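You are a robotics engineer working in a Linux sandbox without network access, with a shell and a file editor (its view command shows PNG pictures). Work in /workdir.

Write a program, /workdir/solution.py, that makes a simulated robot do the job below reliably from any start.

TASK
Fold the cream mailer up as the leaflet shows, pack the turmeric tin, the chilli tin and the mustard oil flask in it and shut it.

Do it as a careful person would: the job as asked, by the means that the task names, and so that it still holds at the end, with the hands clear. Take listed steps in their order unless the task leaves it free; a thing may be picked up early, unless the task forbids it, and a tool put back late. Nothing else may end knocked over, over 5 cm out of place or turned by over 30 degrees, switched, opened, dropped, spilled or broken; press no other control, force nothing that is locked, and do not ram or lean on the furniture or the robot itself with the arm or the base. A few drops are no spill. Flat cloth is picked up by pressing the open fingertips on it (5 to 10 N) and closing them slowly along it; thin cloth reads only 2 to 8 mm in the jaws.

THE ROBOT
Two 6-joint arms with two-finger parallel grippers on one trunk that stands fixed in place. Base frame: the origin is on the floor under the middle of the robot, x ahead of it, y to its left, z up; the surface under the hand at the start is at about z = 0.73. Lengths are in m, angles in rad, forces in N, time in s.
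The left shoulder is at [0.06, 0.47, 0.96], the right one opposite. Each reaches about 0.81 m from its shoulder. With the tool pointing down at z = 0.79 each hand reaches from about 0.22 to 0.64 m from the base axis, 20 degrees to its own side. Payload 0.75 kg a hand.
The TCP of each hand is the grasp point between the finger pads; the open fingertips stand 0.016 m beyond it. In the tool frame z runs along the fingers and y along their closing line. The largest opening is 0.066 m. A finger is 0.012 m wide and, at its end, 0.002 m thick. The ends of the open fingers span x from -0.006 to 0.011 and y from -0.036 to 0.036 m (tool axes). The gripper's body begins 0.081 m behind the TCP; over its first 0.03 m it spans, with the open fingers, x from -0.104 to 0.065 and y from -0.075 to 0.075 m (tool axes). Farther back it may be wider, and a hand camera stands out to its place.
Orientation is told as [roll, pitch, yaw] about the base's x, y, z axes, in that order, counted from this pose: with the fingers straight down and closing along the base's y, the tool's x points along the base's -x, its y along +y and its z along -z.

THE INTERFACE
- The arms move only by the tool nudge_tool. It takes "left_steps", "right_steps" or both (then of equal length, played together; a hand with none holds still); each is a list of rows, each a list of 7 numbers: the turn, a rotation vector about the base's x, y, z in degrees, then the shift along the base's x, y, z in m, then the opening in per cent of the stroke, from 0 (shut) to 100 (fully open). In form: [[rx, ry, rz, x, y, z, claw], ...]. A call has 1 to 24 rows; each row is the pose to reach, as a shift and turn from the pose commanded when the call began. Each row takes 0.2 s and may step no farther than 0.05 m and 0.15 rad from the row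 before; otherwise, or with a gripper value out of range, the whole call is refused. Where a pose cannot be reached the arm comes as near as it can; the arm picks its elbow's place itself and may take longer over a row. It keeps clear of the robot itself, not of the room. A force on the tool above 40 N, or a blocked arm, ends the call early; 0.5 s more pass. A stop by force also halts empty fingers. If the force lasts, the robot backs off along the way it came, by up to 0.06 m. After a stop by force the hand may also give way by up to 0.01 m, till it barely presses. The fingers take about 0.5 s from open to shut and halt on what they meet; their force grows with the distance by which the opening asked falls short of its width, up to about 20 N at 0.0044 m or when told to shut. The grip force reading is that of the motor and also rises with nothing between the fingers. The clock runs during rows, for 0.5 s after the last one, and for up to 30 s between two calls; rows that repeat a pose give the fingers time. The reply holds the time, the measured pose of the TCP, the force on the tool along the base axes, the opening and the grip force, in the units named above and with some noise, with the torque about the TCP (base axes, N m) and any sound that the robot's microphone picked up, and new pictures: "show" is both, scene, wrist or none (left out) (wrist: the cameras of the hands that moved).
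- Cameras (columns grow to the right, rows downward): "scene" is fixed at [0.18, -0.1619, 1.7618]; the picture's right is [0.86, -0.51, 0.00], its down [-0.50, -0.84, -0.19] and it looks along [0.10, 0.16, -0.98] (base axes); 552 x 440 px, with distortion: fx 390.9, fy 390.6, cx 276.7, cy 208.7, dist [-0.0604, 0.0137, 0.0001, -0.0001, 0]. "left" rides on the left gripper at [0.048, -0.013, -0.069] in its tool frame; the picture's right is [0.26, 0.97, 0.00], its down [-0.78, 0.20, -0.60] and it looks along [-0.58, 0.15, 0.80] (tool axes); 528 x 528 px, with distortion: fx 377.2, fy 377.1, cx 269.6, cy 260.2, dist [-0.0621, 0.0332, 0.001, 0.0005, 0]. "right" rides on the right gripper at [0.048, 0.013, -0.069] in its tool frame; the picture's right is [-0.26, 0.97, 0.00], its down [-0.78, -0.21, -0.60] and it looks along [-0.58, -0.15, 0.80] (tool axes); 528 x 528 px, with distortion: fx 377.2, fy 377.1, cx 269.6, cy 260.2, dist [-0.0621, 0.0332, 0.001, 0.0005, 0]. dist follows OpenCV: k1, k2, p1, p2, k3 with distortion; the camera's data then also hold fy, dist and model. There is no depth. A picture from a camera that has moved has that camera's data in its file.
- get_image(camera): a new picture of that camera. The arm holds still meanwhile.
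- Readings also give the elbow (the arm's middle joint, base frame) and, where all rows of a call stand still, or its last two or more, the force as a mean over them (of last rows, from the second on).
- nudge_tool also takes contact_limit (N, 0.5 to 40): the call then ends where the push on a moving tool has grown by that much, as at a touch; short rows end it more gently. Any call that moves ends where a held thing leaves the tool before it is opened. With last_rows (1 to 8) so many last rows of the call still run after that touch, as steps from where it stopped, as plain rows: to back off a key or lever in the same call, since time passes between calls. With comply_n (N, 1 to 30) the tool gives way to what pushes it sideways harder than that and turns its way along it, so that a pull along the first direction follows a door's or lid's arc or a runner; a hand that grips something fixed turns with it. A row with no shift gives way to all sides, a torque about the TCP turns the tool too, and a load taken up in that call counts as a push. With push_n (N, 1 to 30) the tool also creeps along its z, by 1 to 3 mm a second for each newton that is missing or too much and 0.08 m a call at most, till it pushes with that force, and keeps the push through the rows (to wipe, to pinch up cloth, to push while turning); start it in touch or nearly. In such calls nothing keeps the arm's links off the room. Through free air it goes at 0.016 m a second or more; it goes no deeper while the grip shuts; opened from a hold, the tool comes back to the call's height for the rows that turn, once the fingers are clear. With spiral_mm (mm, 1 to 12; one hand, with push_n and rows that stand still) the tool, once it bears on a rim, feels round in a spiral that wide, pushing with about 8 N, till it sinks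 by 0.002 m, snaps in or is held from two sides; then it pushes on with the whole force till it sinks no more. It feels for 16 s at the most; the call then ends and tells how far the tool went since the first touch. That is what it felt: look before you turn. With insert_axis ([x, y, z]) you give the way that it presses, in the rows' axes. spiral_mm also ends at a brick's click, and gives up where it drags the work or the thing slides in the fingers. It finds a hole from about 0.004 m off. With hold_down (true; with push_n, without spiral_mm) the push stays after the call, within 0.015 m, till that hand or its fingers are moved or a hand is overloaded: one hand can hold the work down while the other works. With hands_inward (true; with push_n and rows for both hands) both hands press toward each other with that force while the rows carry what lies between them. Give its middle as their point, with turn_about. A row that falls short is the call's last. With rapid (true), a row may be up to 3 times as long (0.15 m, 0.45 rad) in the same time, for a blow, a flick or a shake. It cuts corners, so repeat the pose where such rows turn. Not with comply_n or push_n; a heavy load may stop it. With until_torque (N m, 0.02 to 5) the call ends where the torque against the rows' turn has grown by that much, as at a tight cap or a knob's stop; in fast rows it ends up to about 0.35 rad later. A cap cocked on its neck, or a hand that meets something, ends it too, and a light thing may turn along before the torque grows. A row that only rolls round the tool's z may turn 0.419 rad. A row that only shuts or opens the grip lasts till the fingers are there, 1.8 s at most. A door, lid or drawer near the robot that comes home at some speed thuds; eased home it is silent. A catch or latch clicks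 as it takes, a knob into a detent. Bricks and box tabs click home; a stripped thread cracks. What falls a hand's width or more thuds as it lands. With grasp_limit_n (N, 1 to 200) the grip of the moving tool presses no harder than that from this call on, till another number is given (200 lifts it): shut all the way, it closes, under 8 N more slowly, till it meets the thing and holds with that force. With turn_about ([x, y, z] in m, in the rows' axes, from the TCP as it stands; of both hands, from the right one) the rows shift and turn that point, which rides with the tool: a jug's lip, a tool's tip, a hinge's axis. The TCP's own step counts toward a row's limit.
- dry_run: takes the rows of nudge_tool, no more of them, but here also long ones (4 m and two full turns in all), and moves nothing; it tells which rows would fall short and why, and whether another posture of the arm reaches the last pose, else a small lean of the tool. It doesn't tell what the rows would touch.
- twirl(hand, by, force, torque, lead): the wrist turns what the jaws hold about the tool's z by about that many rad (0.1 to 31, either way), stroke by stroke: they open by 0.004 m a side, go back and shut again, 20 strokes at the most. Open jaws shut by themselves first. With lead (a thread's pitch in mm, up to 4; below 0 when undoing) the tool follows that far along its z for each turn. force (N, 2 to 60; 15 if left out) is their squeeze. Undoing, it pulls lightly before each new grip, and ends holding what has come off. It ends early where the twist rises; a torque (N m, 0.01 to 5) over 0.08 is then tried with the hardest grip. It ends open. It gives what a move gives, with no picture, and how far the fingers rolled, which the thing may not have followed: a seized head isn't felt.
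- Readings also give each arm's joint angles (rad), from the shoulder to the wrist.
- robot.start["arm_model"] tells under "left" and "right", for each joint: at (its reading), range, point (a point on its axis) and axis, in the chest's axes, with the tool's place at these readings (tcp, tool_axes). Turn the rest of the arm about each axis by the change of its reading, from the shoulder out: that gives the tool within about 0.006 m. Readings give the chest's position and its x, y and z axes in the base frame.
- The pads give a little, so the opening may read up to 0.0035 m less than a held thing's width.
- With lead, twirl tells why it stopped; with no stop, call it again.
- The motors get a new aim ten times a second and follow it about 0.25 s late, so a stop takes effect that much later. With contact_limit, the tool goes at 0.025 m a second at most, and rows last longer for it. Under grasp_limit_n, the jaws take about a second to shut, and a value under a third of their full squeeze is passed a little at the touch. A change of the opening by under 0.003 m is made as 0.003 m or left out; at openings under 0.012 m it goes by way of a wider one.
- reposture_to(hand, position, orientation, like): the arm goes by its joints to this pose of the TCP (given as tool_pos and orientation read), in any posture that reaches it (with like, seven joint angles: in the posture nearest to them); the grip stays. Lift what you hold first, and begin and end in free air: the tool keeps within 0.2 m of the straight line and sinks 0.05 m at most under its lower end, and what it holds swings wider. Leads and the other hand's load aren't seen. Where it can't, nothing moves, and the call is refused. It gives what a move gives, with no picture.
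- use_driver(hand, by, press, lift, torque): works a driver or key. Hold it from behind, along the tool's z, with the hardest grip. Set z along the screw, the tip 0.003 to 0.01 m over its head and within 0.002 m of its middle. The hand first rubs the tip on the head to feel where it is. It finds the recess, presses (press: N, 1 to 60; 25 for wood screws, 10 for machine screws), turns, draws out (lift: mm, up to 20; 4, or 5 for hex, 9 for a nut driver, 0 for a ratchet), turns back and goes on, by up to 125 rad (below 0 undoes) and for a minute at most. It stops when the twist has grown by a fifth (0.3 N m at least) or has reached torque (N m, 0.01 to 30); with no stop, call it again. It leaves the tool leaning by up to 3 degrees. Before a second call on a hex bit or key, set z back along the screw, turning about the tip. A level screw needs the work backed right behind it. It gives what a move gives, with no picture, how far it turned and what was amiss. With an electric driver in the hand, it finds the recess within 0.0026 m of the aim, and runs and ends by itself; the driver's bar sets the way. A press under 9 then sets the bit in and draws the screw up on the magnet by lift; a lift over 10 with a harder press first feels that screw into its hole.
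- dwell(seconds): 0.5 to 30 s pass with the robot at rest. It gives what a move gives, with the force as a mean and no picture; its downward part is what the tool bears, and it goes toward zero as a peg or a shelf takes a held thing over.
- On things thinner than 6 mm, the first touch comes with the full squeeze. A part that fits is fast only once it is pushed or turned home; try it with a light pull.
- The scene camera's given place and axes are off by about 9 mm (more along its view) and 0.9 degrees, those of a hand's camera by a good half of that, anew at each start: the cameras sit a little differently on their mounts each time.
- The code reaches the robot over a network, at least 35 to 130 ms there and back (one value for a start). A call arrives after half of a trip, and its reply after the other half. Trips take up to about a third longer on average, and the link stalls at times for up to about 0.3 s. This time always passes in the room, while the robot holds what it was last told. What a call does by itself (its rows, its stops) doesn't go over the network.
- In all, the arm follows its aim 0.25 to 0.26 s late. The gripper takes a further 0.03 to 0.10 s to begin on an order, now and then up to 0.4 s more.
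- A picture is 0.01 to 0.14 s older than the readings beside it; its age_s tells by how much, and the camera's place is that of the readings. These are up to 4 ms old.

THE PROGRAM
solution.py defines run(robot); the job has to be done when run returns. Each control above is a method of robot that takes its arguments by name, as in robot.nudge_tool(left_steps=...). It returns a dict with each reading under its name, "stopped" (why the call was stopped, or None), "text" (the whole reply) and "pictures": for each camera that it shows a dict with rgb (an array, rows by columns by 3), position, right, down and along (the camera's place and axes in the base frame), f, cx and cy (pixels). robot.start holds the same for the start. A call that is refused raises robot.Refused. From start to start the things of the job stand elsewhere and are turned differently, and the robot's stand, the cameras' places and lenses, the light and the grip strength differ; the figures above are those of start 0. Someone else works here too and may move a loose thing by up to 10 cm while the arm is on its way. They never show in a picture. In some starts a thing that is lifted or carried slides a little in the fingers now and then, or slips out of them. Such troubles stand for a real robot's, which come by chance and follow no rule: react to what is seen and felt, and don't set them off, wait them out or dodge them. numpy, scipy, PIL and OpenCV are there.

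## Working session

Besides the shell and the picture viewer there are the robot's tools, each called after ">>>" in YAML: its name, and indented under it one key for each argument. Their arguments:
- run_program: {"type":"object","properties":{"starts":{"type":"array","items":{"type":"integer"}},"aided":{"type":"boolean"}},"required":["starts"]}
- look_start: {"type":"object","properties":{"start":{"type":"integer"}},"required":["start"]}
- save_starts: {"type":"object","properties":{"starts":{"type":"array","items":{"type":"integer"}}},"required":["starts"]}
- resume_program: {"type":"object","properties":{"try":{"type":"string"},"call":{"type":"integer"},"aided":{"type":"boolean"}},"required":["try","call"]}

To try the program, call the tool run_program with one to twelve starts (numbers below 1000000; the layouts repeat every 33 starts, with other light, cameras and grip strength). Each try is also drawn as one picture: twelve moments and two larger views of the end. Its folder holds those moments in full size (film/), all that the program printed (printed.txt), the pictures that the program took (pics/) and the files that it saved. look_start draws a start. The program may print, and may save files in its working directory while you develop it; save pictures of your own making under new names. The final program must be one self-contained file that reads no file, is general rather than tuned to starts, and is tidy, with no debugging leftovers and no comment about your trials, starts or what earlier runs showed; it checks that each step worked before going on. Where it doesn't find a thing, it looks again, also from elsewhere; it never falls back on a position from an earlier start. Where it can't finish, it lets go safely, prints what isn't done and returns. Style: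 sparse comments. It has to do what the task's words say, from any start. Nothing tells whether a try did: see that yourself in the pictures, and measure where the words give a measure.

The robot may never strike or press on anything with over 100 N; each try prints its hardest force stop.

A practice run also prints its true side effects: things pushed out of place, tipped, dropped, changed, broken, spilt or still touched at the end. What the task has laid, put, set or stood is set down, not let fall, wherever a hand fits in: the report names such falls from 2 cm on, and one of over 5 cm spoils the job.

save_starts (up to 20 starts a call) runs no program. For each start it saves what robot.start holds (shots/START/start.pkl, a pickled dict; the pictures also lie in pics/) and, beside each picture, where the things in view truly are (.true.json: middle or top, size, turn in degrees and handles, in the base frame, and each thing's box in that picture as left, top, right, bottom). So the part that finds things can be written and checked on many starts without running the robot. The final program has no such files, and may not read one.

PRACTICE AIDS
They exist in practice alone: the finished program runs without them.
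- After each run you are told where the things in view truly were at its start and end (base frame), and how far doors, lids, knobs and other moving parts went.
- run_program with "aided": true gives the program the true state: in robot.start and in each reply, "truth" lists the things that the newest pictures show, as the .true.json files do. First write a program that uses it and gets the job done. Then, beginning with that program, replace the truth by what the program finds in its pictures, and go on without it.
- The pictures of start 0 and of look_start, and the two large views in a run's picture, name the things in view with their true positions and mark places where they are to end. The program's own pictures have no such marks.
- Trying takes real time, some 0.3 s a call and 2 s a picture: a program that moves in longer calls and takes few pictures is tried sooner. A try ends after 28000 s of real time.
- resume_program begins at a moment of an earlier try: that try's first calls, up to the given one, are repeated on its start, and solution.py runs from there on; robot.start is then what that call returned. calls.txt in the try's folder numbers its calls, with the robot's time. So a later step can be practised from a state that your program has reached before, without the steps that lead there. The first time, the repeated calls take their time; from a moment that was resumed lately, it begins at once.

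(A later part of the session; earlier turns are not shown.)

```bash
cd /workdir; ls dev; wc -l dev/*.py; cat dev/a_core.py
```

```text
a_core.py
b_cal.py
base0.py
c_box.py
e2.py
e3.py
e4.py
e5.py
e6.py
e7.py
e8.py
e9.py
f_steps.py
fit1.py
fit2.py
fit3.py
fit4.py
geo.py
kin0.py
layouts.pkl
lib.py
mk.sh
mock.py
mont.py
stiff.py
vis0.py
z_dev.py
  461 dev/a_core.py
   69 dev/b_cal.py
   73 dev/base0.py
   66 dev/c_box.py
   24 dev/e2.py
   32 dev/e3.py
    6 dev/e4.py
   18 dev/e5.py
    8 dev/e6.py
   18 dev/e7.py
    8 dev/e8.py
    7 dev/e9.py
  188 dev/f_steps.py
   68 dev/fit1.py
   32 dev/fit2.py
   26 dev/fit3.py
   39 dev/fit4.py
   92 dev/geo.py
   25 dev/kin0.py
    9 dev/lib.py
   47 dev/mock.py
   14 dev/mont.py
   18 dev/stiff.py
   18 dev/vis0.py
   74 dev/z_dev.py
 1440 total
"""Fold a roll-end mailer, pack two tins and a flask in it and shut it.

Lengths are in mm and angles in degrees, except for joint angles and at the robot's interface.
"""
import re
from collections import namedtuple

import cv2
import numpy as np
from scipy.optimize import least_squares
from scipy.spatial.transform import Rotation

D = np.pi / 180
HANDS = ('left', 'right')
SIDE = {'left': 1, 'right': -1}
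OTHER = {'left': 'right', 'right': 'left'}
DOWN = np.diag([-1., 1., -1.])
STROKE = 66.
BOARD_Z = 742.
CARD = 1.5


class Trouble(Exception):
    pass


# ---------------------------------------------------------------- geometry

def vec(*v):
    return np.array(v, float)


def unit(v):
    return v / (np.linalg.norm(v, axis=-1, keepdims=True) + 1e-12)


def sin(a):
    return np.sin(a * D)


def cos(a):
    return np.cos(a * D)


def rx(a):
    c, s = cos(a), sin(a)
    return np.array([[1, 0, 0], [0, c, -s], [0, s, c]])


def ry(a):
    c, s = cos(a), sin(a)
    return np.array([[c, 0, s], [0, 1, 0], [-s, 0, c]])


def rz(a):
    c, s = cos(a), sin(a)
    return np.array([[c, -s, 0], [s, c, 0], [0, 0, 1]])


def turn(v):
    return cv2.Rodrigues(np.asarray(v, float) * D)[0]


def turn_of(R):
    return Rotation.from_matrix(R).as_rotvec() / D


def shifted(pose, x):
    return pose[0] + x[:3], turn(x[3:6]) @ pose[1]


def lean(azimuth, tilt, spin=0):
    """Fingers down, spun about the vertical, then leaning so that they point toward the azimuth."""
    return rz(azimuth) @ ry(-tilt) @ rz(spin - azimuth) @ DOWN


# ---------------------------------------------------------------- arms

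UPPER, FORE, WRIST = vec(59.5, 0, 300), 300., 199.8
Q_LOW = vec(-3.05, -1.81, 0.04, -3.05, -1.83, -3.05)
Q_HIGH = vec(3.05, 1.22, 3.10, 3.05, 2.19, 3.05)
STIFFNESS = vec(150, 250, 230, 40, 130, 10)
ARM_SPREAD = np.r_[[1.5] * 6, [6.] * 3, [.5] * 3, 4, 4, 1.5, .4, .4]


def shoulder(hand):
    return vec(60, 470 * SIDE[hand], 960)


def forward(hand, q):
    s, a = -SIDE[hand], q / D
    A = rz(s * a[0]) @ ry(a[1])
    B = A @ ry(a[2])
    R = B @ rz(s * a[3]) @ ry(a[4]) @ rz(s * a[5])
    return shoulder(hand) + A @ UPPER + B[:, 2] * FORE + R[:, 2] * WRIST, R


def inverse(hand, p, R):
    s = -SIDE[hand]
    w = p - R[:, 2] * WRIST - shoulder(hand)
    upper, crank = np.linalg.norm(UPPER), np.arctan2(UPPER[0], UPPER[2])
    c = (w @ w - upper ** 2 - FORE ** 2) / (2 * upper * FORE)
    if abs(c) > 1:
        return None
    bend, waist = np.arccos(c), np.arctan2(w[1], w[0])
    lift = np.arctan2(np.hypot(w[0], w[1]), w[2]) - np.arctan2(FORE * np.sin(bend), upper + FORE * c) - crank
    M = (rz(waist / D) @ ry((lift + bend + crank) / D)).T @ R
    return vec(s * waist, lift, bend + crank, s * np.arctan2(M[1, 2], M[0, 2]),
               np.arccos(np.clip(M[2, 2], -1, 1)), s * np.arctan2(M[2, 1], -M[2, 0]))


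def sag_and_play(q):
    """How far each joint rests off its command under gravity, and the half width of its friction band."""
    lift, fore = q[1], q[1] + q[2]
    hand = np.sin(fore) * np.cos(q[4]) + np.cos(fore) * np.sin(q[4]) * np.cos(q[3])
    elbow = 3.43 * np.sin(fore) + .79 * hand
    torque = elbow + 5.97 * np.sin(lift) + .99 * np.cos(lift)
    sag = vec(0, .21 * torque - .05, .25 + .025 * elbow, 0, .12 * hand, 0)
    return sag * D, vec(.17, .41 + .1 * torque, .4, .18, .27, .19) * D


class Arm:
    """One arm with its calibration: joint offsets, camera mount and foot."""

    def __init__(self, hand, start):
        self.hand = hand
        p, R = self.read_pose(start)
        c, Rc = given_pose(start['pictures'][hand])
        self.mount = R.T @ (c - p), R.T @ Rc
        self.cal = np.zeros(17)
        self.command = None
        self.heading = np.zeros(6)
        self.update(start)
        self.aim = self.goal = self.q
        self.claw, self.push, self.finger = self.gap, np.zeros(3), 0

    def read_pose(self, reply):
        R = Rotation.from_euler('xyz', reply[self.hand + '_orientation']).as_matrix() @ DOWN
        return 1000 * vec(*reply[self.hand + '_tool_pos']), R

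    def update(self, reply):
        q = vec(*reply[self.hand + '_joint angles'])[[0, 1, 3, 4, 5, 6]]
        fine = inverse(self.hand, *self.read_pose(reply))
        self.q = (q + fine) / 2 if fine is not None and np.abs(fine - q).max() < .006 else q
        self.gap = 1000 * reply[self.hand + '_finger_gap']
        self.force = vec(*reply[self.hand + '_force'])

    def stand(self, reply):
        """After a stop the commanded pose is the measured one."""
        self.aim = self.goal = self.q
        self.push, self.heading = np.zeros(3), np.zeros(6)
        self.command = Pose(*self.read_pose(reply), self.claw)

    def pose(self, q=None, cal=None):
        cal = self.cal if cal is None else cal
        p, R = forward(self.hand, (self.q if q is None else q) + cal[:6] * D)
        foot, o = turn([cal[15], cal[16], 0]), shoulder(self.hand)
        return o + foot @ (p - o) + cal[12:15], foot @ R

    def camera(self, q=None, cal=None):
        p, R = self.pose(q, cal)
        c, Rc = shifted(self.mount, (self.cal if cal is None else cal)[6:12])
        return p + R @ c, R @ Rc

    def solve(self, p, R):
        foot, o = turn([self.cal[15], self.cal[16], 0]), shoulder(self.hand)
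        q = inverse(self.hand, o + foot.T @ (p - self.cal[12:15] - o), foot.T @ R)
        if q is None:
            return None
        q = q - self.cal[:6] * D
        return q if (q > Q_LOW + .03).all() and (q < Q_HIGH - .03).all() and q[2] > .36 else None

    def reach(self, pose):
        """The joints for a pose; at the limit of its reach the hand leans a little about the fingertip."""
        tip = tip_point(pose.gap, pose.finger)
        axis = unit(np.cross(pose.R[:, 2], pose.p - shoulder(self.hand)))
        for angle in np.arange(0, 10.1, .5):
            R = turn(axis * angle) @ pose.R
            q = self.solve(pose.p + (pose.R - R) @ tip, R)
            if q is not None:
                return q
        raise Trouble(f'the {self.hand} hand cannot reach its place')

    def give(self, q, point, force):
        """The joints' deflection under a force that the hand exerts at a point."""
        p, R = self.pose(q)
        local = R.T @ (point - p)
        moved = [self.pose(q + dq) for dq in np.eye(6) * 1e-4]
        return np.array([(m[0] + m[1] @ local - point) @ force for m in moved]) * 10 / STIFFNESS

    def drive(self, q):
        """The joint command that brings the soft joints to q, given the way they move."""
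        sag, play = sag_and_play(q)
        self.heading = np.clip(self.heading + (q - self.aim) / (.12 * D), -1, 1)
        self.aim = q
        return q - sag + .9 * play * self.heading

    def order(self, q, pose):
        """The pose to command so that the hand comes to the given one, with the push that it asks for."""
        give = self.give(q, pose.p + pose.R @ tip_point(pose.gap, pose.finger), pose.push) if pose.push.any() else 0
        self.goal, self.claw, self.push, self.finger = q, pose.gap, pose.push, pose.finger
        return Pose(*forward(self.hand, self.drive(q + give)), pose.gap)


# ---------------------------------------------------------------- cameras

def given_pose(pic):
    u, _, vt = np.linalg.svd(np.array([pic['right'], pic['down'], pic['along']], float).T)
    return 1000 * vec(*pic['position']), u @ vt


class View:
    def __init__(self, pic, pose, q=None):
        self.rgb = np.ascontiguousarray(pic['rgb'])
        self.soft = cv2.GaussianBlur(self.rgb.astype(np.float32), (0, 0), .7)
        self.K = np.array([[pic['f'], 0, pic['cx']], [0, pic.get('fy', pic['f']), pic['cy']], [0, 0, 1.]])
        self.dist = vec(*pic.get('dist', [0] * 5))
        self.size = vec(*self.rgb.shape[1::-1])
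        self.pose, self.q = pose, q

    def project(self, P, pose=None):
        c, R = self.pose if pose is None else pose
        X = (P - c) @ R
        z = np.maximum(X[..., 2], .1)
        x, y = X[..., 0] / z, X[..., 1] / z
        k1, k2, p1, p2, k3 = self.dist
        r2 = np.minimum(x * x + y * y, 2.)
        g = 1 + r2 * (k1 + r2 * (k2 + r2 * k3))
        u = x * g + 2 * p1 * np.clip(x * y, -2, 2) + p2 * (r2 + 2 * np.minimum(x * x, 2))
        v = y * g + 2 * p2 * np.clip(x * y, -2, 2) + p1 * (r2 + 2 * np.minimum(y * y, 2))
        return np.stack([u, v], -1) * self.K[[0, 1], [0, 1]] + self.K[:2, 2]

    def on_plane(self, uv, z):
        n = cv2.undistortPoints(np.array(uv, float).reshape(-1, 1, 2), self.K, self.dist).reshape(-1, 2)
        rays = np.c_[n, np.ones(len(n))] @ self.pose[1].T
        return self.pose[0] + rays * ((z - self.pose[0][2]) / rays[:, 2])[:, None]

    def sample(self, uv, image=None):
        uv = np.clip(uv, -1e4, 1e4).astype(np.float32)
        return cv2.remap(self.soft if image is None else image, uv[..., 0], uv[..., 1], cv2.INTER_LINEAR)

    def inside(self, uv, margin=6):
        return ((uv > margin) & (uv < self.size - 1 - margin)).all(-1)

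    def from_above(self, xs, ys, z):
        X, Y = np.meshgrid(xs, ys, indexing='ij')
        return self.sample(self.project(np.stack([X, Y, np.full(X.shape, z)], -1)))


def is_blue(c):
    return (c[..., 2] > 1.15 * c[..., 0]) & (c[..., 2] > 32)


def is_cream(c):
    return (c[..., 0] > .97 * c[..., 2]) & (c[..., 0] > 90) & (c[..., 2] > .6 * c[..., 0])


# ---------------------------------------------------------------- the flat blank

HALF_BLANK = np.array([
    (-103.1, 10.5), (-103.1, 89), (-101.6, 89.2), (-100.2, 110.4), (-85.7, 135.5), (-57.1, 135.5), (-53.6, 132),
    (-53.1, 91), (-52, 91), (-52, 145), (-49, 145.2), (-46, 198.4), (46, 198.4), (49, 145.2), (52, 145), (52, 91),
    (53.1, 91), (53.6, 132), (57.1, 135.5), (85.7, 135.5), (100.2, 110.4), (101.6, 89.2), (103, 89), (105.2, 82.1),
    (107.6, 93.9), (116.3, 105.2), (129, 115.9), (147.4, 126.8), (183.3, 126.8), (198.5, 83.8), (202.9, 84),
    (202.9, 78.7), (231.9, 78.8), (239.5, 75.6), (246.5, 69.8), (249.4, 60.3), (249.4, 0)])
BLANK = np.r_[HALF_BLANK, HALF_BLANK[::-1] * [1, -1]]


def blank_edges():
    points, normals = [], []
    for i in (0, 2, 3, 4, 9, 10, 11, 12, 13, 18, 19, 20, 24, 25, 26, 27, 28, 31, 32, 33, 34, 35):
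        if i in (9, 13):
            continue
        a, b = HALF_BLANK[i], HALF_BLANK[i + 1]
        length, t = np.linalg.norm(b - a), unit(b - a)
        for d in np.arange(3, length - 2, 4.):
            for s in (1, -1):
                points.append([*((a + t * d) * [1, s]), 0])
                normals.append([-t[1], t[0] * s, 0])
    return np.array(points), np.array(normals)


def match_blank(view, centre, reach, yaws):
    """Coarse place (x, y, yaw) of the flat blank in the view, with the share of it that was seen."""
    step = 3.
    xs = centre[0] + np.arange(-140 - reach, 290 + reach, step)
    ys = centre[1] + np.arange(-240 - reach, 240 + reach, step)
    top = view.from_above(xs, ys, BOARD_Z + CARD)
    seen = is_cream(top).astype(np.float32) - is_blue(top)
    best = (-1, None)
    for yaw in yaws:
        shape = np.zeros((int(430 / step), int(480 / step)), np.uint8)
        corners = (BLANK @ rz(yaw)[:2, :2].T + [140, 240]) / step
        cv2.fillPoly(shape, [np.round(corners[:, ::-1] * 16).astype(np.int32)], 1, shift=4)
        ring = cv2.dilate(shape, np.ones((9, 9), np.uint8)) - shape
        rim = shape - cv2.erode(shape, np.ones((9, 9), np.uint8))
        pattern = rim.astype(np.float32) - ring
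        _, score, _, (j, i) = cv2.minMaxLoc(cv2.matchTemplate(seen, pattern, cv2.TM_CCORR) / np.abs(pattern).sum())
        if score > best[0]:
            best = score, vec(xs[i] + 140, ys[j] + 240, yaw)
    return best


def edge_profiles(view, pose, P, along, out, reach):
    uv = view.project(P, pose)
    t = unit(view.project(P + along, pose) - uv)
    n = np.c_[t[:, 1], -t[:, 0]]
    n *= np.where(((view.project(P + out, pose) - uv) * n).sum(1) < 0, -1, 1)[:, None]
    d = np.arange(-reach - 5, reach + 5.01, .5)
    return uv, n, d, view.sample(uv[:, None] + n[:, None] * d[None, :, None])


def peak(d, slope, score):
    i, k = np.arange(len(score)), np.clip(score.argmax(1), 1, len(d) - 2)
    a, b, c = slope[i, k - 1], slope[i, k], slope[i, k + 1]
    return d[k] + .5 * np.clip((a - c) / (2 * (a - 2 * b + c) - 1e-9), -1, 1), score[i, k]


def fit_camera(view, place):
    """The camera's pose from the outline of the blank that lies at place, and the pose's information matrix."""
    P, N = blank_edges()
    P, N = P @ rz(place[2]).T + [place[0], place[1], BOARD_Z + CARD], N @ rz(place[2]).T
    pose = view.pose
    for reach in (20, 14, 8, 4, 3, 2):
        uv, n, d, colour = edge_profiles(view, pose, P, np.cross([0, 0, 1], N), N, reach)
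        slope = -np.gradient(colour[..., 0], axis=1) * 2
        wanted = np.zeros(slope.shape, bool)
        wanted[:, 10:-10] = is_blue(colour)[:, 20:] & is_cream(colour)[:, 4:-16]
        offset, strength = peak(d, slope, slope * wanted)
        ok = (strength > 8) & view.inside(uv)
        if ok.sum() < 40:
            return None
        found = (uv + n * offset[:, None])[ok]
        for _ in range(3):
            e, *others = [((view.project(P[ok], shifted(pose, x)) - found) * n[ok]).sum(1)
                          for x in np.r_[np.zeros((1, 6)), np.eye(6) * .01]]
            J = (np.array(others) - e).T / .01
            w = 1 / (1 + (e / max(.4, reach / 5)) ** 2)
            H = J.T @ (J * w[:, None]) + np.diag([.1] * 3 + [.3] * 3) * (reach ** 2 / 4 if reach > 4 else .01)
            pose = shifted(pose, -np.linalg.solve(H, J.T @ (w * e)))
    return (pose, H / .4 ** 2) if np.median(np.abs(e)) < .5 else None


def locate_camera(view, place, reach):
    score, seen = match_blank(view, place, reach, place[2] + np.arange(-8, 9, 2))
    if score < .08:
        return None
    R = rz(place[2] - seen[2])
    view.pose = R @ (view.pose[0] - [*seen[:2], 0]) + [*place[:2], 0], R @ view.pose[1]
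    return fit_camera(view, place)


# ---------------------------------------------------------------- motion

def tip_point(gap, finger):
    """Middle of a fingertip's inner edge in the tool frame; finger is +1 or -1, or 0 for between the two."""
    return vec(3.5, finger * gap / 2, 15.5)


Pose = namedtuple('Pose', 'p R gap push finger', defaults=(STROKE, np.zeros(3), 0))


def at(tip, R, gap=0., finger=0, push=(0, 0, 0)):
    return Pose(tip - R @ tip_point(gap, finger), R, gap, vec(*push), finger)


def between(a, b, u):
    p, gap, push, finger = (a[i] + (b[i] - a[i]) * u for i in (0, 2, 3, 4))
    return Pose(p, turn(turn_of(b.R @ a.R.T) * u) @ a.R, gap, push, finger)


class Robot:
    def __init__(self, robot):
        self.robot = robot
        self.arms = {h: Arm(h, robot.start) for h in HANDS}
        self.scene_pose = given_pose(robot.start['pictures']['scene'])
        self.reply = robot.start
        self.heard = ''

    def take(self, reply):
        self.reply = reply
        for arm in self.arms.values():
            arm.update(reply)
        self.heard += ' '.join(line for line in reply['text'].split('\n') if re.search('sound|click', line))

    def aimed(self, hand):
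        arm = self.arms[hand]
        return Pose(*arm.pose(arm.goal), arm.claw, arm.push, arm.finger)

    def anchor(self, hand, pose):
        """Move by the joints to an absolute pose, which makes the commanded pose known."""
        arm = self.arms[hand]
        q = arm.reach(pose)
        arm.aim, arm.goal, arm.push = arm.q, q, np.zeros(3)
        drive = arm.drive(q)
        p, R = forward(hand, drive)
        self.take(self.robot.reposture_to(
            hand=hand, position=(p / 1000).tolist(), orientation=Rotation.from_matrix(R @ DOWN).as_euler('xyz').tolist(),
            like=np.insert(drive, 2, 0).tolist()))
        arm.command = Pose(p, R, arm.claw)

    def swing(self, hand, pose):
        """The way to a pose by the joints, which takes the wrist round on the side that is free."""
        arm = self.arms[hand]
        q = arm.reach(pose)
        n = int(np.ceil(np.abs(q - arm.goal).max() / .5 + .01))
        start = self.aimed(hand)
        return [between(start, pose, u)._replace(R=arm.pose(arm.goal + (q - arm.goal) * u)[1])
                for u in np.arange(1, n + 1) / n]

    def move(self, speed=100., settle=0, **paths):
        """Take the hands through their lists of (position, axes, gap), which are played together."""
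        paths = {h: [self.aimed(h)] + (p if isinstance(p, list) else [p]) for h, p in paths.items()}
        count = max(len(p) for p in paths.values())
        rows = {h: [] for h in paths}
        for i in range(1, count):
            legs = {h: (p[min(i - 1, len(p) - 1)], p[min(i, len(p) - 1)]) for h, p in paths.items()}
            size = max(max(np.linalg.norm(b[0] - a[0]), 4 * np.linalg.norm(turn_of(b[1] @ a[1].T)), abs(b[2] - a[2]) / 2)
                       for a, b in legs.values())
            load = max(np.linalg.norm(b.push) - np.linalg.norm(a.push) for a, b in legs.values())
            n = max(1, int(np.ceil(max(size / (.2 * speed), load / 5) - .05)))
            for h, (a, b) in legs.items():
                rows[h] += [between(a, b, (k + 1) / n) for k in range(n)]
        joints = {h: [self.arms[h].reach(r) for r in rows[h]] for h in rows}
        orders = [{h: self.arms[h].command for h in rows}]
        for i in range(len(next(iter(rows.values())))):
            now = {h: self.arms[h].order(joints[h][i], rows[h][i]) for h in rows}
            last = orders[-1]
            n = 1 + int(max(max(np.linalg.norm(now[h].p - last[h].p) / 49, np.linalg.norm(turn_of(now[h].R @ last[h].R.T)) / 8.5)
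                            for h in rows))
            orders += [{h: between(last[h], now[h], (k + 1) / n) for h in rows} for k in range(n)]
        orders = orders[1:] + orders[-1:] * settle
        for i in range(0, len(orders), 24):
            self.play(orders[i:i + 24])

    def play(self, orders):
        steps = {}
        for h in orders[0]:
            first, self.arms[h].command = self.arms[h].command, orders[-1][h]
            steps[h + '_steps'] = [[*turn_of(o[h].R @ first.R.T).tolist(), *((o[h].p - first.p) / 1000).tolist(),
                                    float(np.clip(100 * o[h].gap / STROKE, 0, 100))] for o in orders]
        self.take(self.robot.nudge_tool(**steps))
        short = [line for line in self.reply['text'].split('\n') if re.search(r'\brow \d', line)]
        if self.reply['stopped'] or short:
            for h in orders[0]:
                self.arms[h].stand(self.reply)
            raise Trouble(f"a move ended early: {self.reply['stopped'] or short[0]}")

    def wait(self, seconds):
        self.take(self.robot.dwell(seconds=seconds))

    def look(self, camera):
        pic = self.robot.get_image(camera=camera)['pictures'][camera]
        if camera == 'scene':
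            return View(pic, self.scene_pose)
        arm = self.arms[camera]
        c, Rc = given_pose(pic)
        R = Rc @ arm.mount[1].T
        q = inverse(camera, c - R @ arm.mount[0], R)
        q = q if q is not None and np.abs(q - arm.q).max() < .03 else arm.q
        return View(pic, arm.camera(q), q)
```

```bash
cd /workdir; cat dev/c_box.py dev/f_steps.py dev/z_dev.py dev/e9.py; cat dev/mk.sh
```

```text
# ---------------------------------------------------------------- the mailer

Panel = namedtuple('Panel', 'parent pivot axis outline')


def panels():
    """The blank's panels as they lie flat, with x toward the lid."""
    def both(half):
        return half + [(x, -y) for x, y in half[::-1]]

    found = {
        'base': Panel(None, None, None, both([(-51, 91), (51, 91)])),
        'front': Panel('base', (-51, 0), (0, 1, 0), both([(-103.1, 88), (-51, 88)])),
        'back': Panel('base', (51, 0), (0, -1, 0), both([(51, 88), (103, 88)])),
        'lid': Panel('back', (103, 0), (0, -1, 0), both([(103, 82.5), (203, 82.5)])),
        'tuck': Panel('lid', (203, 0), (0, -1, 0),
                      both([(203, 78.7), (231.9, 78.8), (239.5, 75.6), (246.5, 69.8), (249.4, 60.3)]))}
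    ear = [(53.1, 88), (53.6, 132), (57.1, 135.5), (85.7, 135.5), (100.2, 110.4), (101.6, 88)]
    wing = [(105.2, 82.5), (107.6, 93.9), (116.3, 105.2), (129, 115.9), (147.4, 126.8), (183.3, 126.8), (198.9, 82.5)]
    for hand, s in SIDE.items():
        for name, parent, pivot, outline in (
                ('front ear', 'front', 88, [(-x, y) for x, y in ear]),
                ('back ear', 'back', 88, ear),
                ('wing', 'lid', 82.5, wing),
                ('outer', 'base', 91, [(-52, 91), (-52, 143), (52, 143), (52, 91)]),
                ('top', f'{hand} outer', 143, [(-50, 143), (-50, 148), (50, 148), (50, 143)]),
                ('inner', f'{hand} top', 148, [(-49, 148), (-46, 198.4), (46, 198.4), (49, 148)])):
            found[f'{hand} {name}'] = Panel(parent, (0, pivot * s), (s, 0, 0), [(x, y * s) for x, y in outline])
    return found


PANELS = panels()


class Box:
    """Where the mailer lies (x, y, yaw) and how far each of its creases is folded."""

    def __init__(self, place):
        self.place = vec(*place)
        self.folds = dict.fromkeys(list(PANELS)[1:], 0.)

    def frames(self):
        found = {'base': (vec(*self.place[:2], BOARD_Z), rz(self.place[2]))}
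        for name, fold in self.folds.items():
            parent, pivot, axis, _ = PANELS[name]
            (p, R), o, T = found[parent], vec(*pivot, 1), rx(fold * axis[0]) if axis[0] else ry(fold * axis[1])
            found[name] = p + R @ (o - T @ o), R @ T
        return found

    def point(self, x, y, z):
        return rz(self.place[2]) @ vec(x, y, z) + [*self.place[:2], BOARD_Z]

    def local(self, hand, p):
        return (p - self.point(0, 0, 0)) @ rz(self.place[2]) * [1, SIDE[hand], 1]

    def pose(self, hand, tip, slant, gap=0., finger=0, push=(0, 0, 0)):
        """A hand's pose in the mailer's frame, told as for the left hand; the right hand's is its mirror image.

        slant is how far the fingers point off the vertical toward x and toward y, and their spin.
        """
        s, R = SIDE[hand], rz(self.place[2])
        mirror = vec(1, s, 1)
        axes = lean(np.arctan2(slant[1] * s, slant[0]) / D, np.hypot(slant[0], slant[1]), slant[2] * s)
        return at(self.point(*(mirror * tip)), R @ axes, gap, finger * s, R @ (mirror * push))


# ---------------------------------------------------------------- folding

UP = vec(0, 0, 1)
WORK_X = 335.
REST = (-20, 135, 170), (0, -40, 90)
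Rim = namedtuple('Rim', 'hinge way radius normal slant finger lift')


class Folder:
    def __init__(self, bot, box):
        self.bot, self.box, self.pose = bot, box, box.pose

    def go(self, speed=150, settle=0, **paths):
        """Swing each hand to the first pose of its path, and go on straight through the others."""
        paths = {h: p if isinstance(p, list) else [p] for h, p in paths.items()}
        self.bot.move(speed, settle, **{h: self.bot.swing(h, p[0]) + p[1:] for h, p in paths.items()})

    def rest(self):
        self.go(settle=1, **{h: self.pose(h, *REST, STROKE) for h in HANDS})

    def holder(self, hand, x, y, slant, press):
        """Poses of the shut fingertips over, and on, the place where they hold the blank down."""
        def held(above=0, brace=(0, 0, 0)):
            return self.pose(hand, (x, y, 2 + above), slant, push=(0, 0, 0) if above else vec(*brace) - press * UP)
        return held

    def on_rim(self, hand, rim, fold, lip=0, out=0, push=0, down=0):
        """An open finger's inner face against a flap's free edge, its tip lip below that edge."""
        along, across = rim.way * cos(fold) + UP * sin(fold), UP * cos(fold) - rim.way * sin(fold)
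        inward = rim.way * (rim.normal @ rim.way) - rim.normal - along * (rim.normal @ rim.way)
        return self.pose(hand, rim.hinge + along * rim.radius + rim.normal * out - UP * lip, rim.slant, STROKE, rim.finger,
                         push * inward - down * UP + (rim.lift * across if fold else 0))

    def bite(self, hand, rim, held, push, lip, top):
        """Raise a flap that lies flat, or nearly, by friction on its edge."""
        bot, other = self.bot, OTHER[hand]

        def edge(*args, **more):
            return self.on_rim(hand, rim, *args, **more)

        def braced(force):
            return held(0, .7 * force * rim.normal * [1, -1, 1])

        bot.move(80, **{hand: [edge(0, -6, 7), edge(0, 0, 6, down=3)], other: held()})
        ramp = np.linspace(0, push, 2 + int(push / 3))
        bot.move(30, 1, **{hand: [edge(0, push=f, down=3) for f in ramp], other: [braced(f) for f in ramp]})
        folds = np.linspace(60 * lip / rim.radius, top, 2 + int(top / 14))
        easing = push * np.clip((62 - folds) / 25, 0, 1)
        bot.move(60 + rim.radius / 2, **{hand: [edge(a, lip - 1, push=f) for a, f in zip(folds, easing)],
                                         other: [braced(f) for f in easing]})

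    def let_go(self, hand, rim, held, fold):
        """Draw the finger off the raised edge, and round it down to the board."""
        path = [self.on_rim(hand, rim, a, 0, 13) for a in np.linspace(fold - 3, 8, 3)]
        self.bot.move(130, **{hand: path, OTHER[hand]: held()})

    def fold_front(self, hand):
        bot, other = self.bot, OTHER[hand]
        rim = Rim(vec(-51, 20, 0), vec(-1, 0, 0), 52.1, vec(-1, 0, 0), (2, 0, 90), 1, 3)
        held = self.holder(other, 25, 30, (0, -36, 90), 20)

        def face(fold, gap, push=0):
            across = vec(sin(fold), 0, cos(fold))
            return self.pose(hand, vec(-51 - 42 * cos(fold), 42, 1 + 42 * sin(fold)) - across, rim.slant, gap, 1, push * across)

        self.go(**{hand: self.on_rim(hand, rim, 0, -45, 7), other: [held(60), held(12)]})
        self.bite(hand, rim, held, 9, 0, 33)
        self.let_go(hand, rim, held, 33)
        self.bite(hand, rim, held, 6.5, 8, 75)
        arc = (92, 50), (110, 40), (125, 30), (138, 30), (148, 30)
        bot.move(70, **{hand: [face(a, gap, 4) for a, gap in arc], other: [held(0, (-3.5 * sin(a), 0, -3)) for a, _ in arc]})
        bot.wait(10)
        bot.move(100, **{hand: [face(a, 30) for a in (125, 100, 75)] + [self.pose(hand, (-66, 42, 85), rim.slant, 30, 1)],
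                         other: [held()] * 3 + [held(40)]})
        self.box.folds['front'] = 87

    def about(self, pose, hinge, axis, angle):
        o, R = self.box.point(*hinge), turn(rz(self.box.place[2]) @ axis * angle)
        return pose._replace(p=o + R @ (pose.p - o), R=R @ pose.R)

    def fold_back(self, hand):
        """Crease the back wall by tilting the base up by the front wall, then take the raised lid by its wing and fold it on."""
        bot, other, front = self.bot, OTHER[hand], self.box.folds['front']
        on_wall = self.holder(other, 86, 78, (-11, -30, 55), 12)
        on_flap = self.holder(other, -12, 154, (0, -31, 90), 18)

        def grip(gap, back=0):
            tip = vec(-51 - 30 * cos(front), 48 + back, 31 + back)
            return self.about(self.pose(hand, tip, (0, -36, 90), gap), (tip[0], 0, 31), vec(0, 1, 0), front - 90)

        def tilted(angle):
            return self.about(grip(0), (51, 0, 1), vec(0, 1, 0), angle)

        def behind(fold, r, y, back, push=0):
            across = vec(-sin(fold), 0, cos(fold))
            return self.pose(hand, vec(51 + r * cos(fold), y, 1 + r * sin(fold)) - 2 * across, (-back, -22, 90), push=push * across)

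        self.go(**{hand: [grip(30, 60), grip(30, 25), grip(30)]})
        bot.move(40, 1, **{hand: grip(0)})
        if self.box.place[0] > WORK_X:
            self.box.place[0] = WORK_X
            bot.move(60, 1, **{hand: grip(0)})
        self.go(**{other: [on_wall(70), on_wall(10), on_wall()]})
        bot.move(130, **{hand: [tilted(a) for a in np.linspace(0, 60, 5)[1:]]})
        bot.wait(3)
        bot.move(150, **{hand: [tilted(a) for a in (45, 30, 15, 0, 0, 0)],
                         other: [on_wall(), on_wall(20), on_wall(60), on_flap(65), on_flap(8), on_flap()]})
        self.box.folds['back'] = 25
        side = (-19, -34, 105)
        bot.move(150, **{hand: [grip(30), grip(30), grip(30, 60), self.pose(hand, (60, 165, 95), (-10, -30, 100), 0),
                                self.pose(hand, (186, 150, 70), side), self.pose(hand, (185, 91, 20), side)]})
        bot.move(100, **{hand: [self.pose(hand, tip, (-20, lean, spin)) for *tip, lean, spin in (
            (178, 97, 35, -32, 105), (160, 100, 68, -28, 105), (134, 100, 93, -26, 105), (103, 98, 110, -24, 100),
            (67, 95, 119, -22, 95))]})
        arc = [(94, 128, 90, 20), (101, 128, 50, 20), (108, 122, 0, 18), (118, 100, -35, 18), (128, 62, -45, 18), (136, 45, -45, 14)]
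        bot.move(130, **{hand: [behind(*a) for a in arc]})
        bot.move(50, **{hand: behind(147, 42, -45, 10, 4)})
        bot.wait(10)
        bot.move(150, **{hand: [behind(*a) for a in arc[:2:-1]] + [behind(85, 130, 20, 22), behind(83, 215, 40, 15)]})
        self.box.folds['back'] = 87
        bot.move(150, **{hand: self.pose(hand, (30, 140, 225), (0, -25, 90)), other: on_flap(60)})

    def on_base(self, hand):
        return self.holder(hand, -30, 41, (0, -14, 90), 11)

    def hold_base(self, hand):
        held = self.on_base(hand)
        return [held(110), held(50), held(10), held()]

    def fold_ear(self, hand, wall):
        """Push an ear round its crease and squeeze it against its wall, from where it springs back to square."""
        if wall == 'back':
            way, slant, z, clear = 1, (0, -59, -90), 32, vec(0, 55, 45)
            arc = (61, 121, 64), (32, 114, 64), (21, 91, 64), (26, 74, 64), (32, 66, 58), (46, 66, 9)
        else:
            way, slant, z, clear = -1, (3, -12, 90), 27, vec(0, 10, 50)
            arc = (61, 120, 30), (38, 118, 40), (21, 97, 52), (21, 76, 52), (26, 62, 46), (38.5, 58, 14)

        def behind(x, y, gap, away=0):
            return self.pose(hand, vec(way * x, y, z) + away * clear, slant, gap, -1)

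        start = (arc[0][0] + 17, *arc[0][1:])
        return ([behind(*start, 1), behind(*start)], [behind(*a) for a in arc],
                [behind(*a) for a in arc[4:1:-1]] + [behind(22, 108, 55), behind(22, 108, 55, 1)])

    def fold_ears(self, hand):
        bot, other = self.bot, OTHER[hand]
        for wall in ('front', 'back'):
            to, on, off = self.fold_ear(hand, wall)
            if wall == 'front':
                self.go(**{hand: to, other: self.hold_base(other)})
            else:
                self.go(200, **{hand: [self.pose(hand, (10, 170, 130), (0, -25, -90), 64)] + to})
            bot.move(90, **{hand: on})
            bot.wait(2)
            bot.move(120, **{hand: off})
            self.box.folds[f'{hand} {wall} ear'] = 90
        self.go(200, **{hand: self.pose(hand, (0, 170, 140), (0, -25, -90), STROKE), other: self.on_base(other)(110)})

    def raise_side(self, hand):
        bot, other = self.bot, OTHER[hand]
        rim = Rim(vec(-24, 91, 0), vec(0, 1, 0), 107.4, vec(0, 1, 0), (0, -2, -180), -1, 1)
        held = self.on_base(other)
        self.go(200, **{hand: [self.on_rim(hand, rim, 0, -110, 7), self.on_rim(hand, rim, 0, -40, 7)], other: self.hold_base(other)})
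        self.bite(hand, rim, held, 3.5, 0, 35)
        self.let_go(hand, rim, held, 35)
        self.bite(hand, rim, held, 1.5, 10, 92)
        bot.move(130, **{hand: [self.on_rim(hand, rim, a, 9, out) for a, out in ((70, 0), (50, 4), (35, 12))]})
        self.box.folds[f'{hand} outer'] = 43

    def roll_side(self, hand):
        bot, other = self.bot, OTHER[hand]

        def inner(y, z, gap=STROKE, lean=-8, push=0):
            return self.pose(hand, (-22, y, z), (0, lean, -180), gap, 1, (0, push, 0))

        self.go(200, **{hand: [inner(188, 110), inner(186, 48)], other: self.hold_base(other)})
        bot.move(110, **{hand: [inner(163, 62), inner(130, 82), inner(96, 91)]})
        bot.move(80, **{hand: [inner(72, 91), inner(55, 78), inner(48, 55, 56)]})
        bot.move(60, **{hand: [inner(51, 33, 43)]})
        bot.move(60, **{hand: [inner(65, 19, 28, -4)]})
        bot.move(40, 2, **{hand: [inner(76, 16, 16.5, 0)]})
        bot.move(30, 3, **{hand: [inner(88.5, 16, 0, 0)]})
        print(bot.heard)
        bot.move(60, 2, **{hand: [inner(76, 16, 25, 0)]})
        bot.move(150, **{hand: [inner(76, 110, 25, 0)], other: self.on_base(other)(110)})


# ================================================================ development only
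import pickle, os, sys, time, traceback
np.set_printoptions(precision=2, suppress=True, linewidth=170)
class Proxy:
    def __init__(s, robot): s._r = robot; s.start = robot.start; s.Refused = robot.Refused; s.n = 0; s.truth = {}; s.log = []
    def __getattr__(s, name):
        f = getattr(s._r, name)
        def call(**kw):
            r = f(**kw); s.n += 1
            for t in r.get('truth') or []: s.truth[t['name'].replace('cream mailer ', '')] = dict(t, n=s.n)
            odd = [l for l in r['text'].split('\n') if not re.match(r'(left_|right_|chest|t:|left joints|right joints|taken)', l)]
            if odd: print('  NOTE', s.n, name, odd)
            return r
        return call
def angles(bot, cams=('scene',), tag=''):
    p = bot.robot; n0 = p.n
    for c in cams: snap(bot, c)
    T = {k: v for k, v in p.truth.items() if v['n'] > n0}
    short = lambda k: ''.join(w[0] for w in k.split()).upper()
    print(tag, f'[{p.n}]', 'box', *([T['cream mailer'][k] for k in ('centre', 'yaw', 'tilt')] if 'cream mailer' in T else []), {short(k): v['now'] for k, v in sorted(T.items()) if 'now' in v and abs(v['now']) > .5})
def snap(bot, cam):
    return bot.look(cam)
_look = Robot.look
def _logged_look(self, camera):
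    v = _look(self, camera)
    if isinstance(self.robot, Proxy):
        os.makedirs('views', exist_ok=True)
        pickle.dump(dict(cam=camera, rgb=v.rgb, K=v.K, dist=v.dist, pose=v.pose, hands={h: (*a.pose(), a.gap) for h, a in self.arms.items()}, q={h: a.q for h, a in self.arms.items()},
                         truth={k: t for k, t in self.robot.truth.items() if t['n'] == self.robot.n}), open(f'views/{self.robot.n:03d}_{camera}.pkl', 'wb'))
    return v
Robot.look = _logged_look
def checkpoint(bot, name, **extra):
    r = bot.robot; bot.robot = None; rep = bot.reply; bot.reply = None
    state = {k: v for k, v in bot.__dict__.items() if k != 'arms'}; state['arms'] = {h: dict(a.__dict__, command=tuple(a.command[:2])) for h, a in bot.arms.items()}
    pickle.dump((state, extra, r.n), open(f'ck_{name}.pkl', 'wb')); bot.robot = r; bot.reply = rep
    print('checkpoint', name, 'at call', r.n)
def restore(robot, path):
    state, extra, n = pickle.load(open(path, 'rb'))
    bot = Robot.__new__(Robot); bot.__dict__.update(state); bot.robot = Proxy(robot); bot.robot.n = n; bot.reply = robot.start
    for h, d in list(bot.arms.items()):
        a = Arm.__new__(Arm); a.__dict__.update(dict(goal=d['aim'], push=np.zeros(3), finger=0)); a.__dict__.update(d); bot.arms[h] = a; a.command = Pose(*a.command[:2], a.claw)
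    return bot, extra
def tip(bot, h, f=0):
    a = bot.arms[h]; p, R = a.pose(); return p + R @ tip_point(a.gap, f)
_take = Robot.take
def _logged_take(self, reply):
    _take(self, reply)
    with open('joints.pkl', 'ab') as f:
        pickle.dump({h: (a.q, None if a.command is None else inverse(h, *a.command[:2]), a.aim, a.force, reply[h + '_ft_torque'], a.gap, reply[h + '_grip_force']) for h, a in self.arms.items()}, f)
Robot.take = _logged_take
def where(bot, box, h, f=0): return box.local(h, tip(bot, h, f * SIDE[h])).round(1)
def true_box(bot, cams=('scene',)):
    angles(bot, cams); t = bot.robot.truth['cream mailer']; return vec(1000 * t['centre'][0], 1000 * t['centre'][1], (t['yaw'] + 180) % 180 - 90)
TRACE = dict(cams=None, box=None)
def _trace(bot, what):
    if TRACE['cams'] is None: return
    box = TRACE['box']; fr = sys._getframe(2)
    if fr.f_code.co_name == 'go': fr = fr.f_back
    print(f"{fr.f_code.co_name[:10]} t{bot.reply['t']:.0f}", *[f"{h[0].upper()} {box.local(h, tip(bot, h, round(a.finger))).round(0).astype(int).tolist()} g{a.gap:.0f} F{a.force.round(0).astype(int).tolist()}".replace(', ', ',') for h, a in bot.arms.items()], end=' ')
    angles(bot, TRACE['cams']) if TRACE['cams'] and fr.f_code.co_name != 'rest' else print(f'[{bot.robot.n}]')
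_move, _wait = Robot.move, Robot.wait
def _m(self, *a, **k):
    try: _move(self, *a, **k)
    finally: _trace(self, 'move')
def _w(self, *a, **k): _wait(self, *a, **k); _trace(self, 'wait')
Robot.move, Robot.wait = _m, _w
def rest_look(F, name=None):
    F.rest(); angles(F.bot, ('left', 'right', 'scene'), 'REST')
    if name: checkpoint(F.bot, name, place=F.box.place, folds=F.box.folds)
def resume(robot, path, cams=('scene',)):
    bot, ex = restore(robot, '/workdir/runs/' + path); box = Box(ex['place']); box.folds.update(ex.get('folds', {}))
    TRACE.update(cams=cams, box=box); return Folder(bot, box)
def run(robot):
    F = resume(robot, '032_start0/ck_c.pkl', ['scene'])
    F.box.place = true_box(F.bot); F.box.folds.update(front=87.3, back=83)
    F.fold_ears('right'); TRACE['cams'] = None
    F.fold_ears('left'); rest_look(F, 'd')
    F.box.place = true_box(F.bot); TRACE['cams'] = ['right', 'scene']
    F.raise_side('right'); F.roll_side('right'); rest_look(F, 'e')
cd /workdir; cat dev/[a-h]_*.py dev/z_dev.py dev/$1.py > solution.py; python3 -m py_compile solution.py
```

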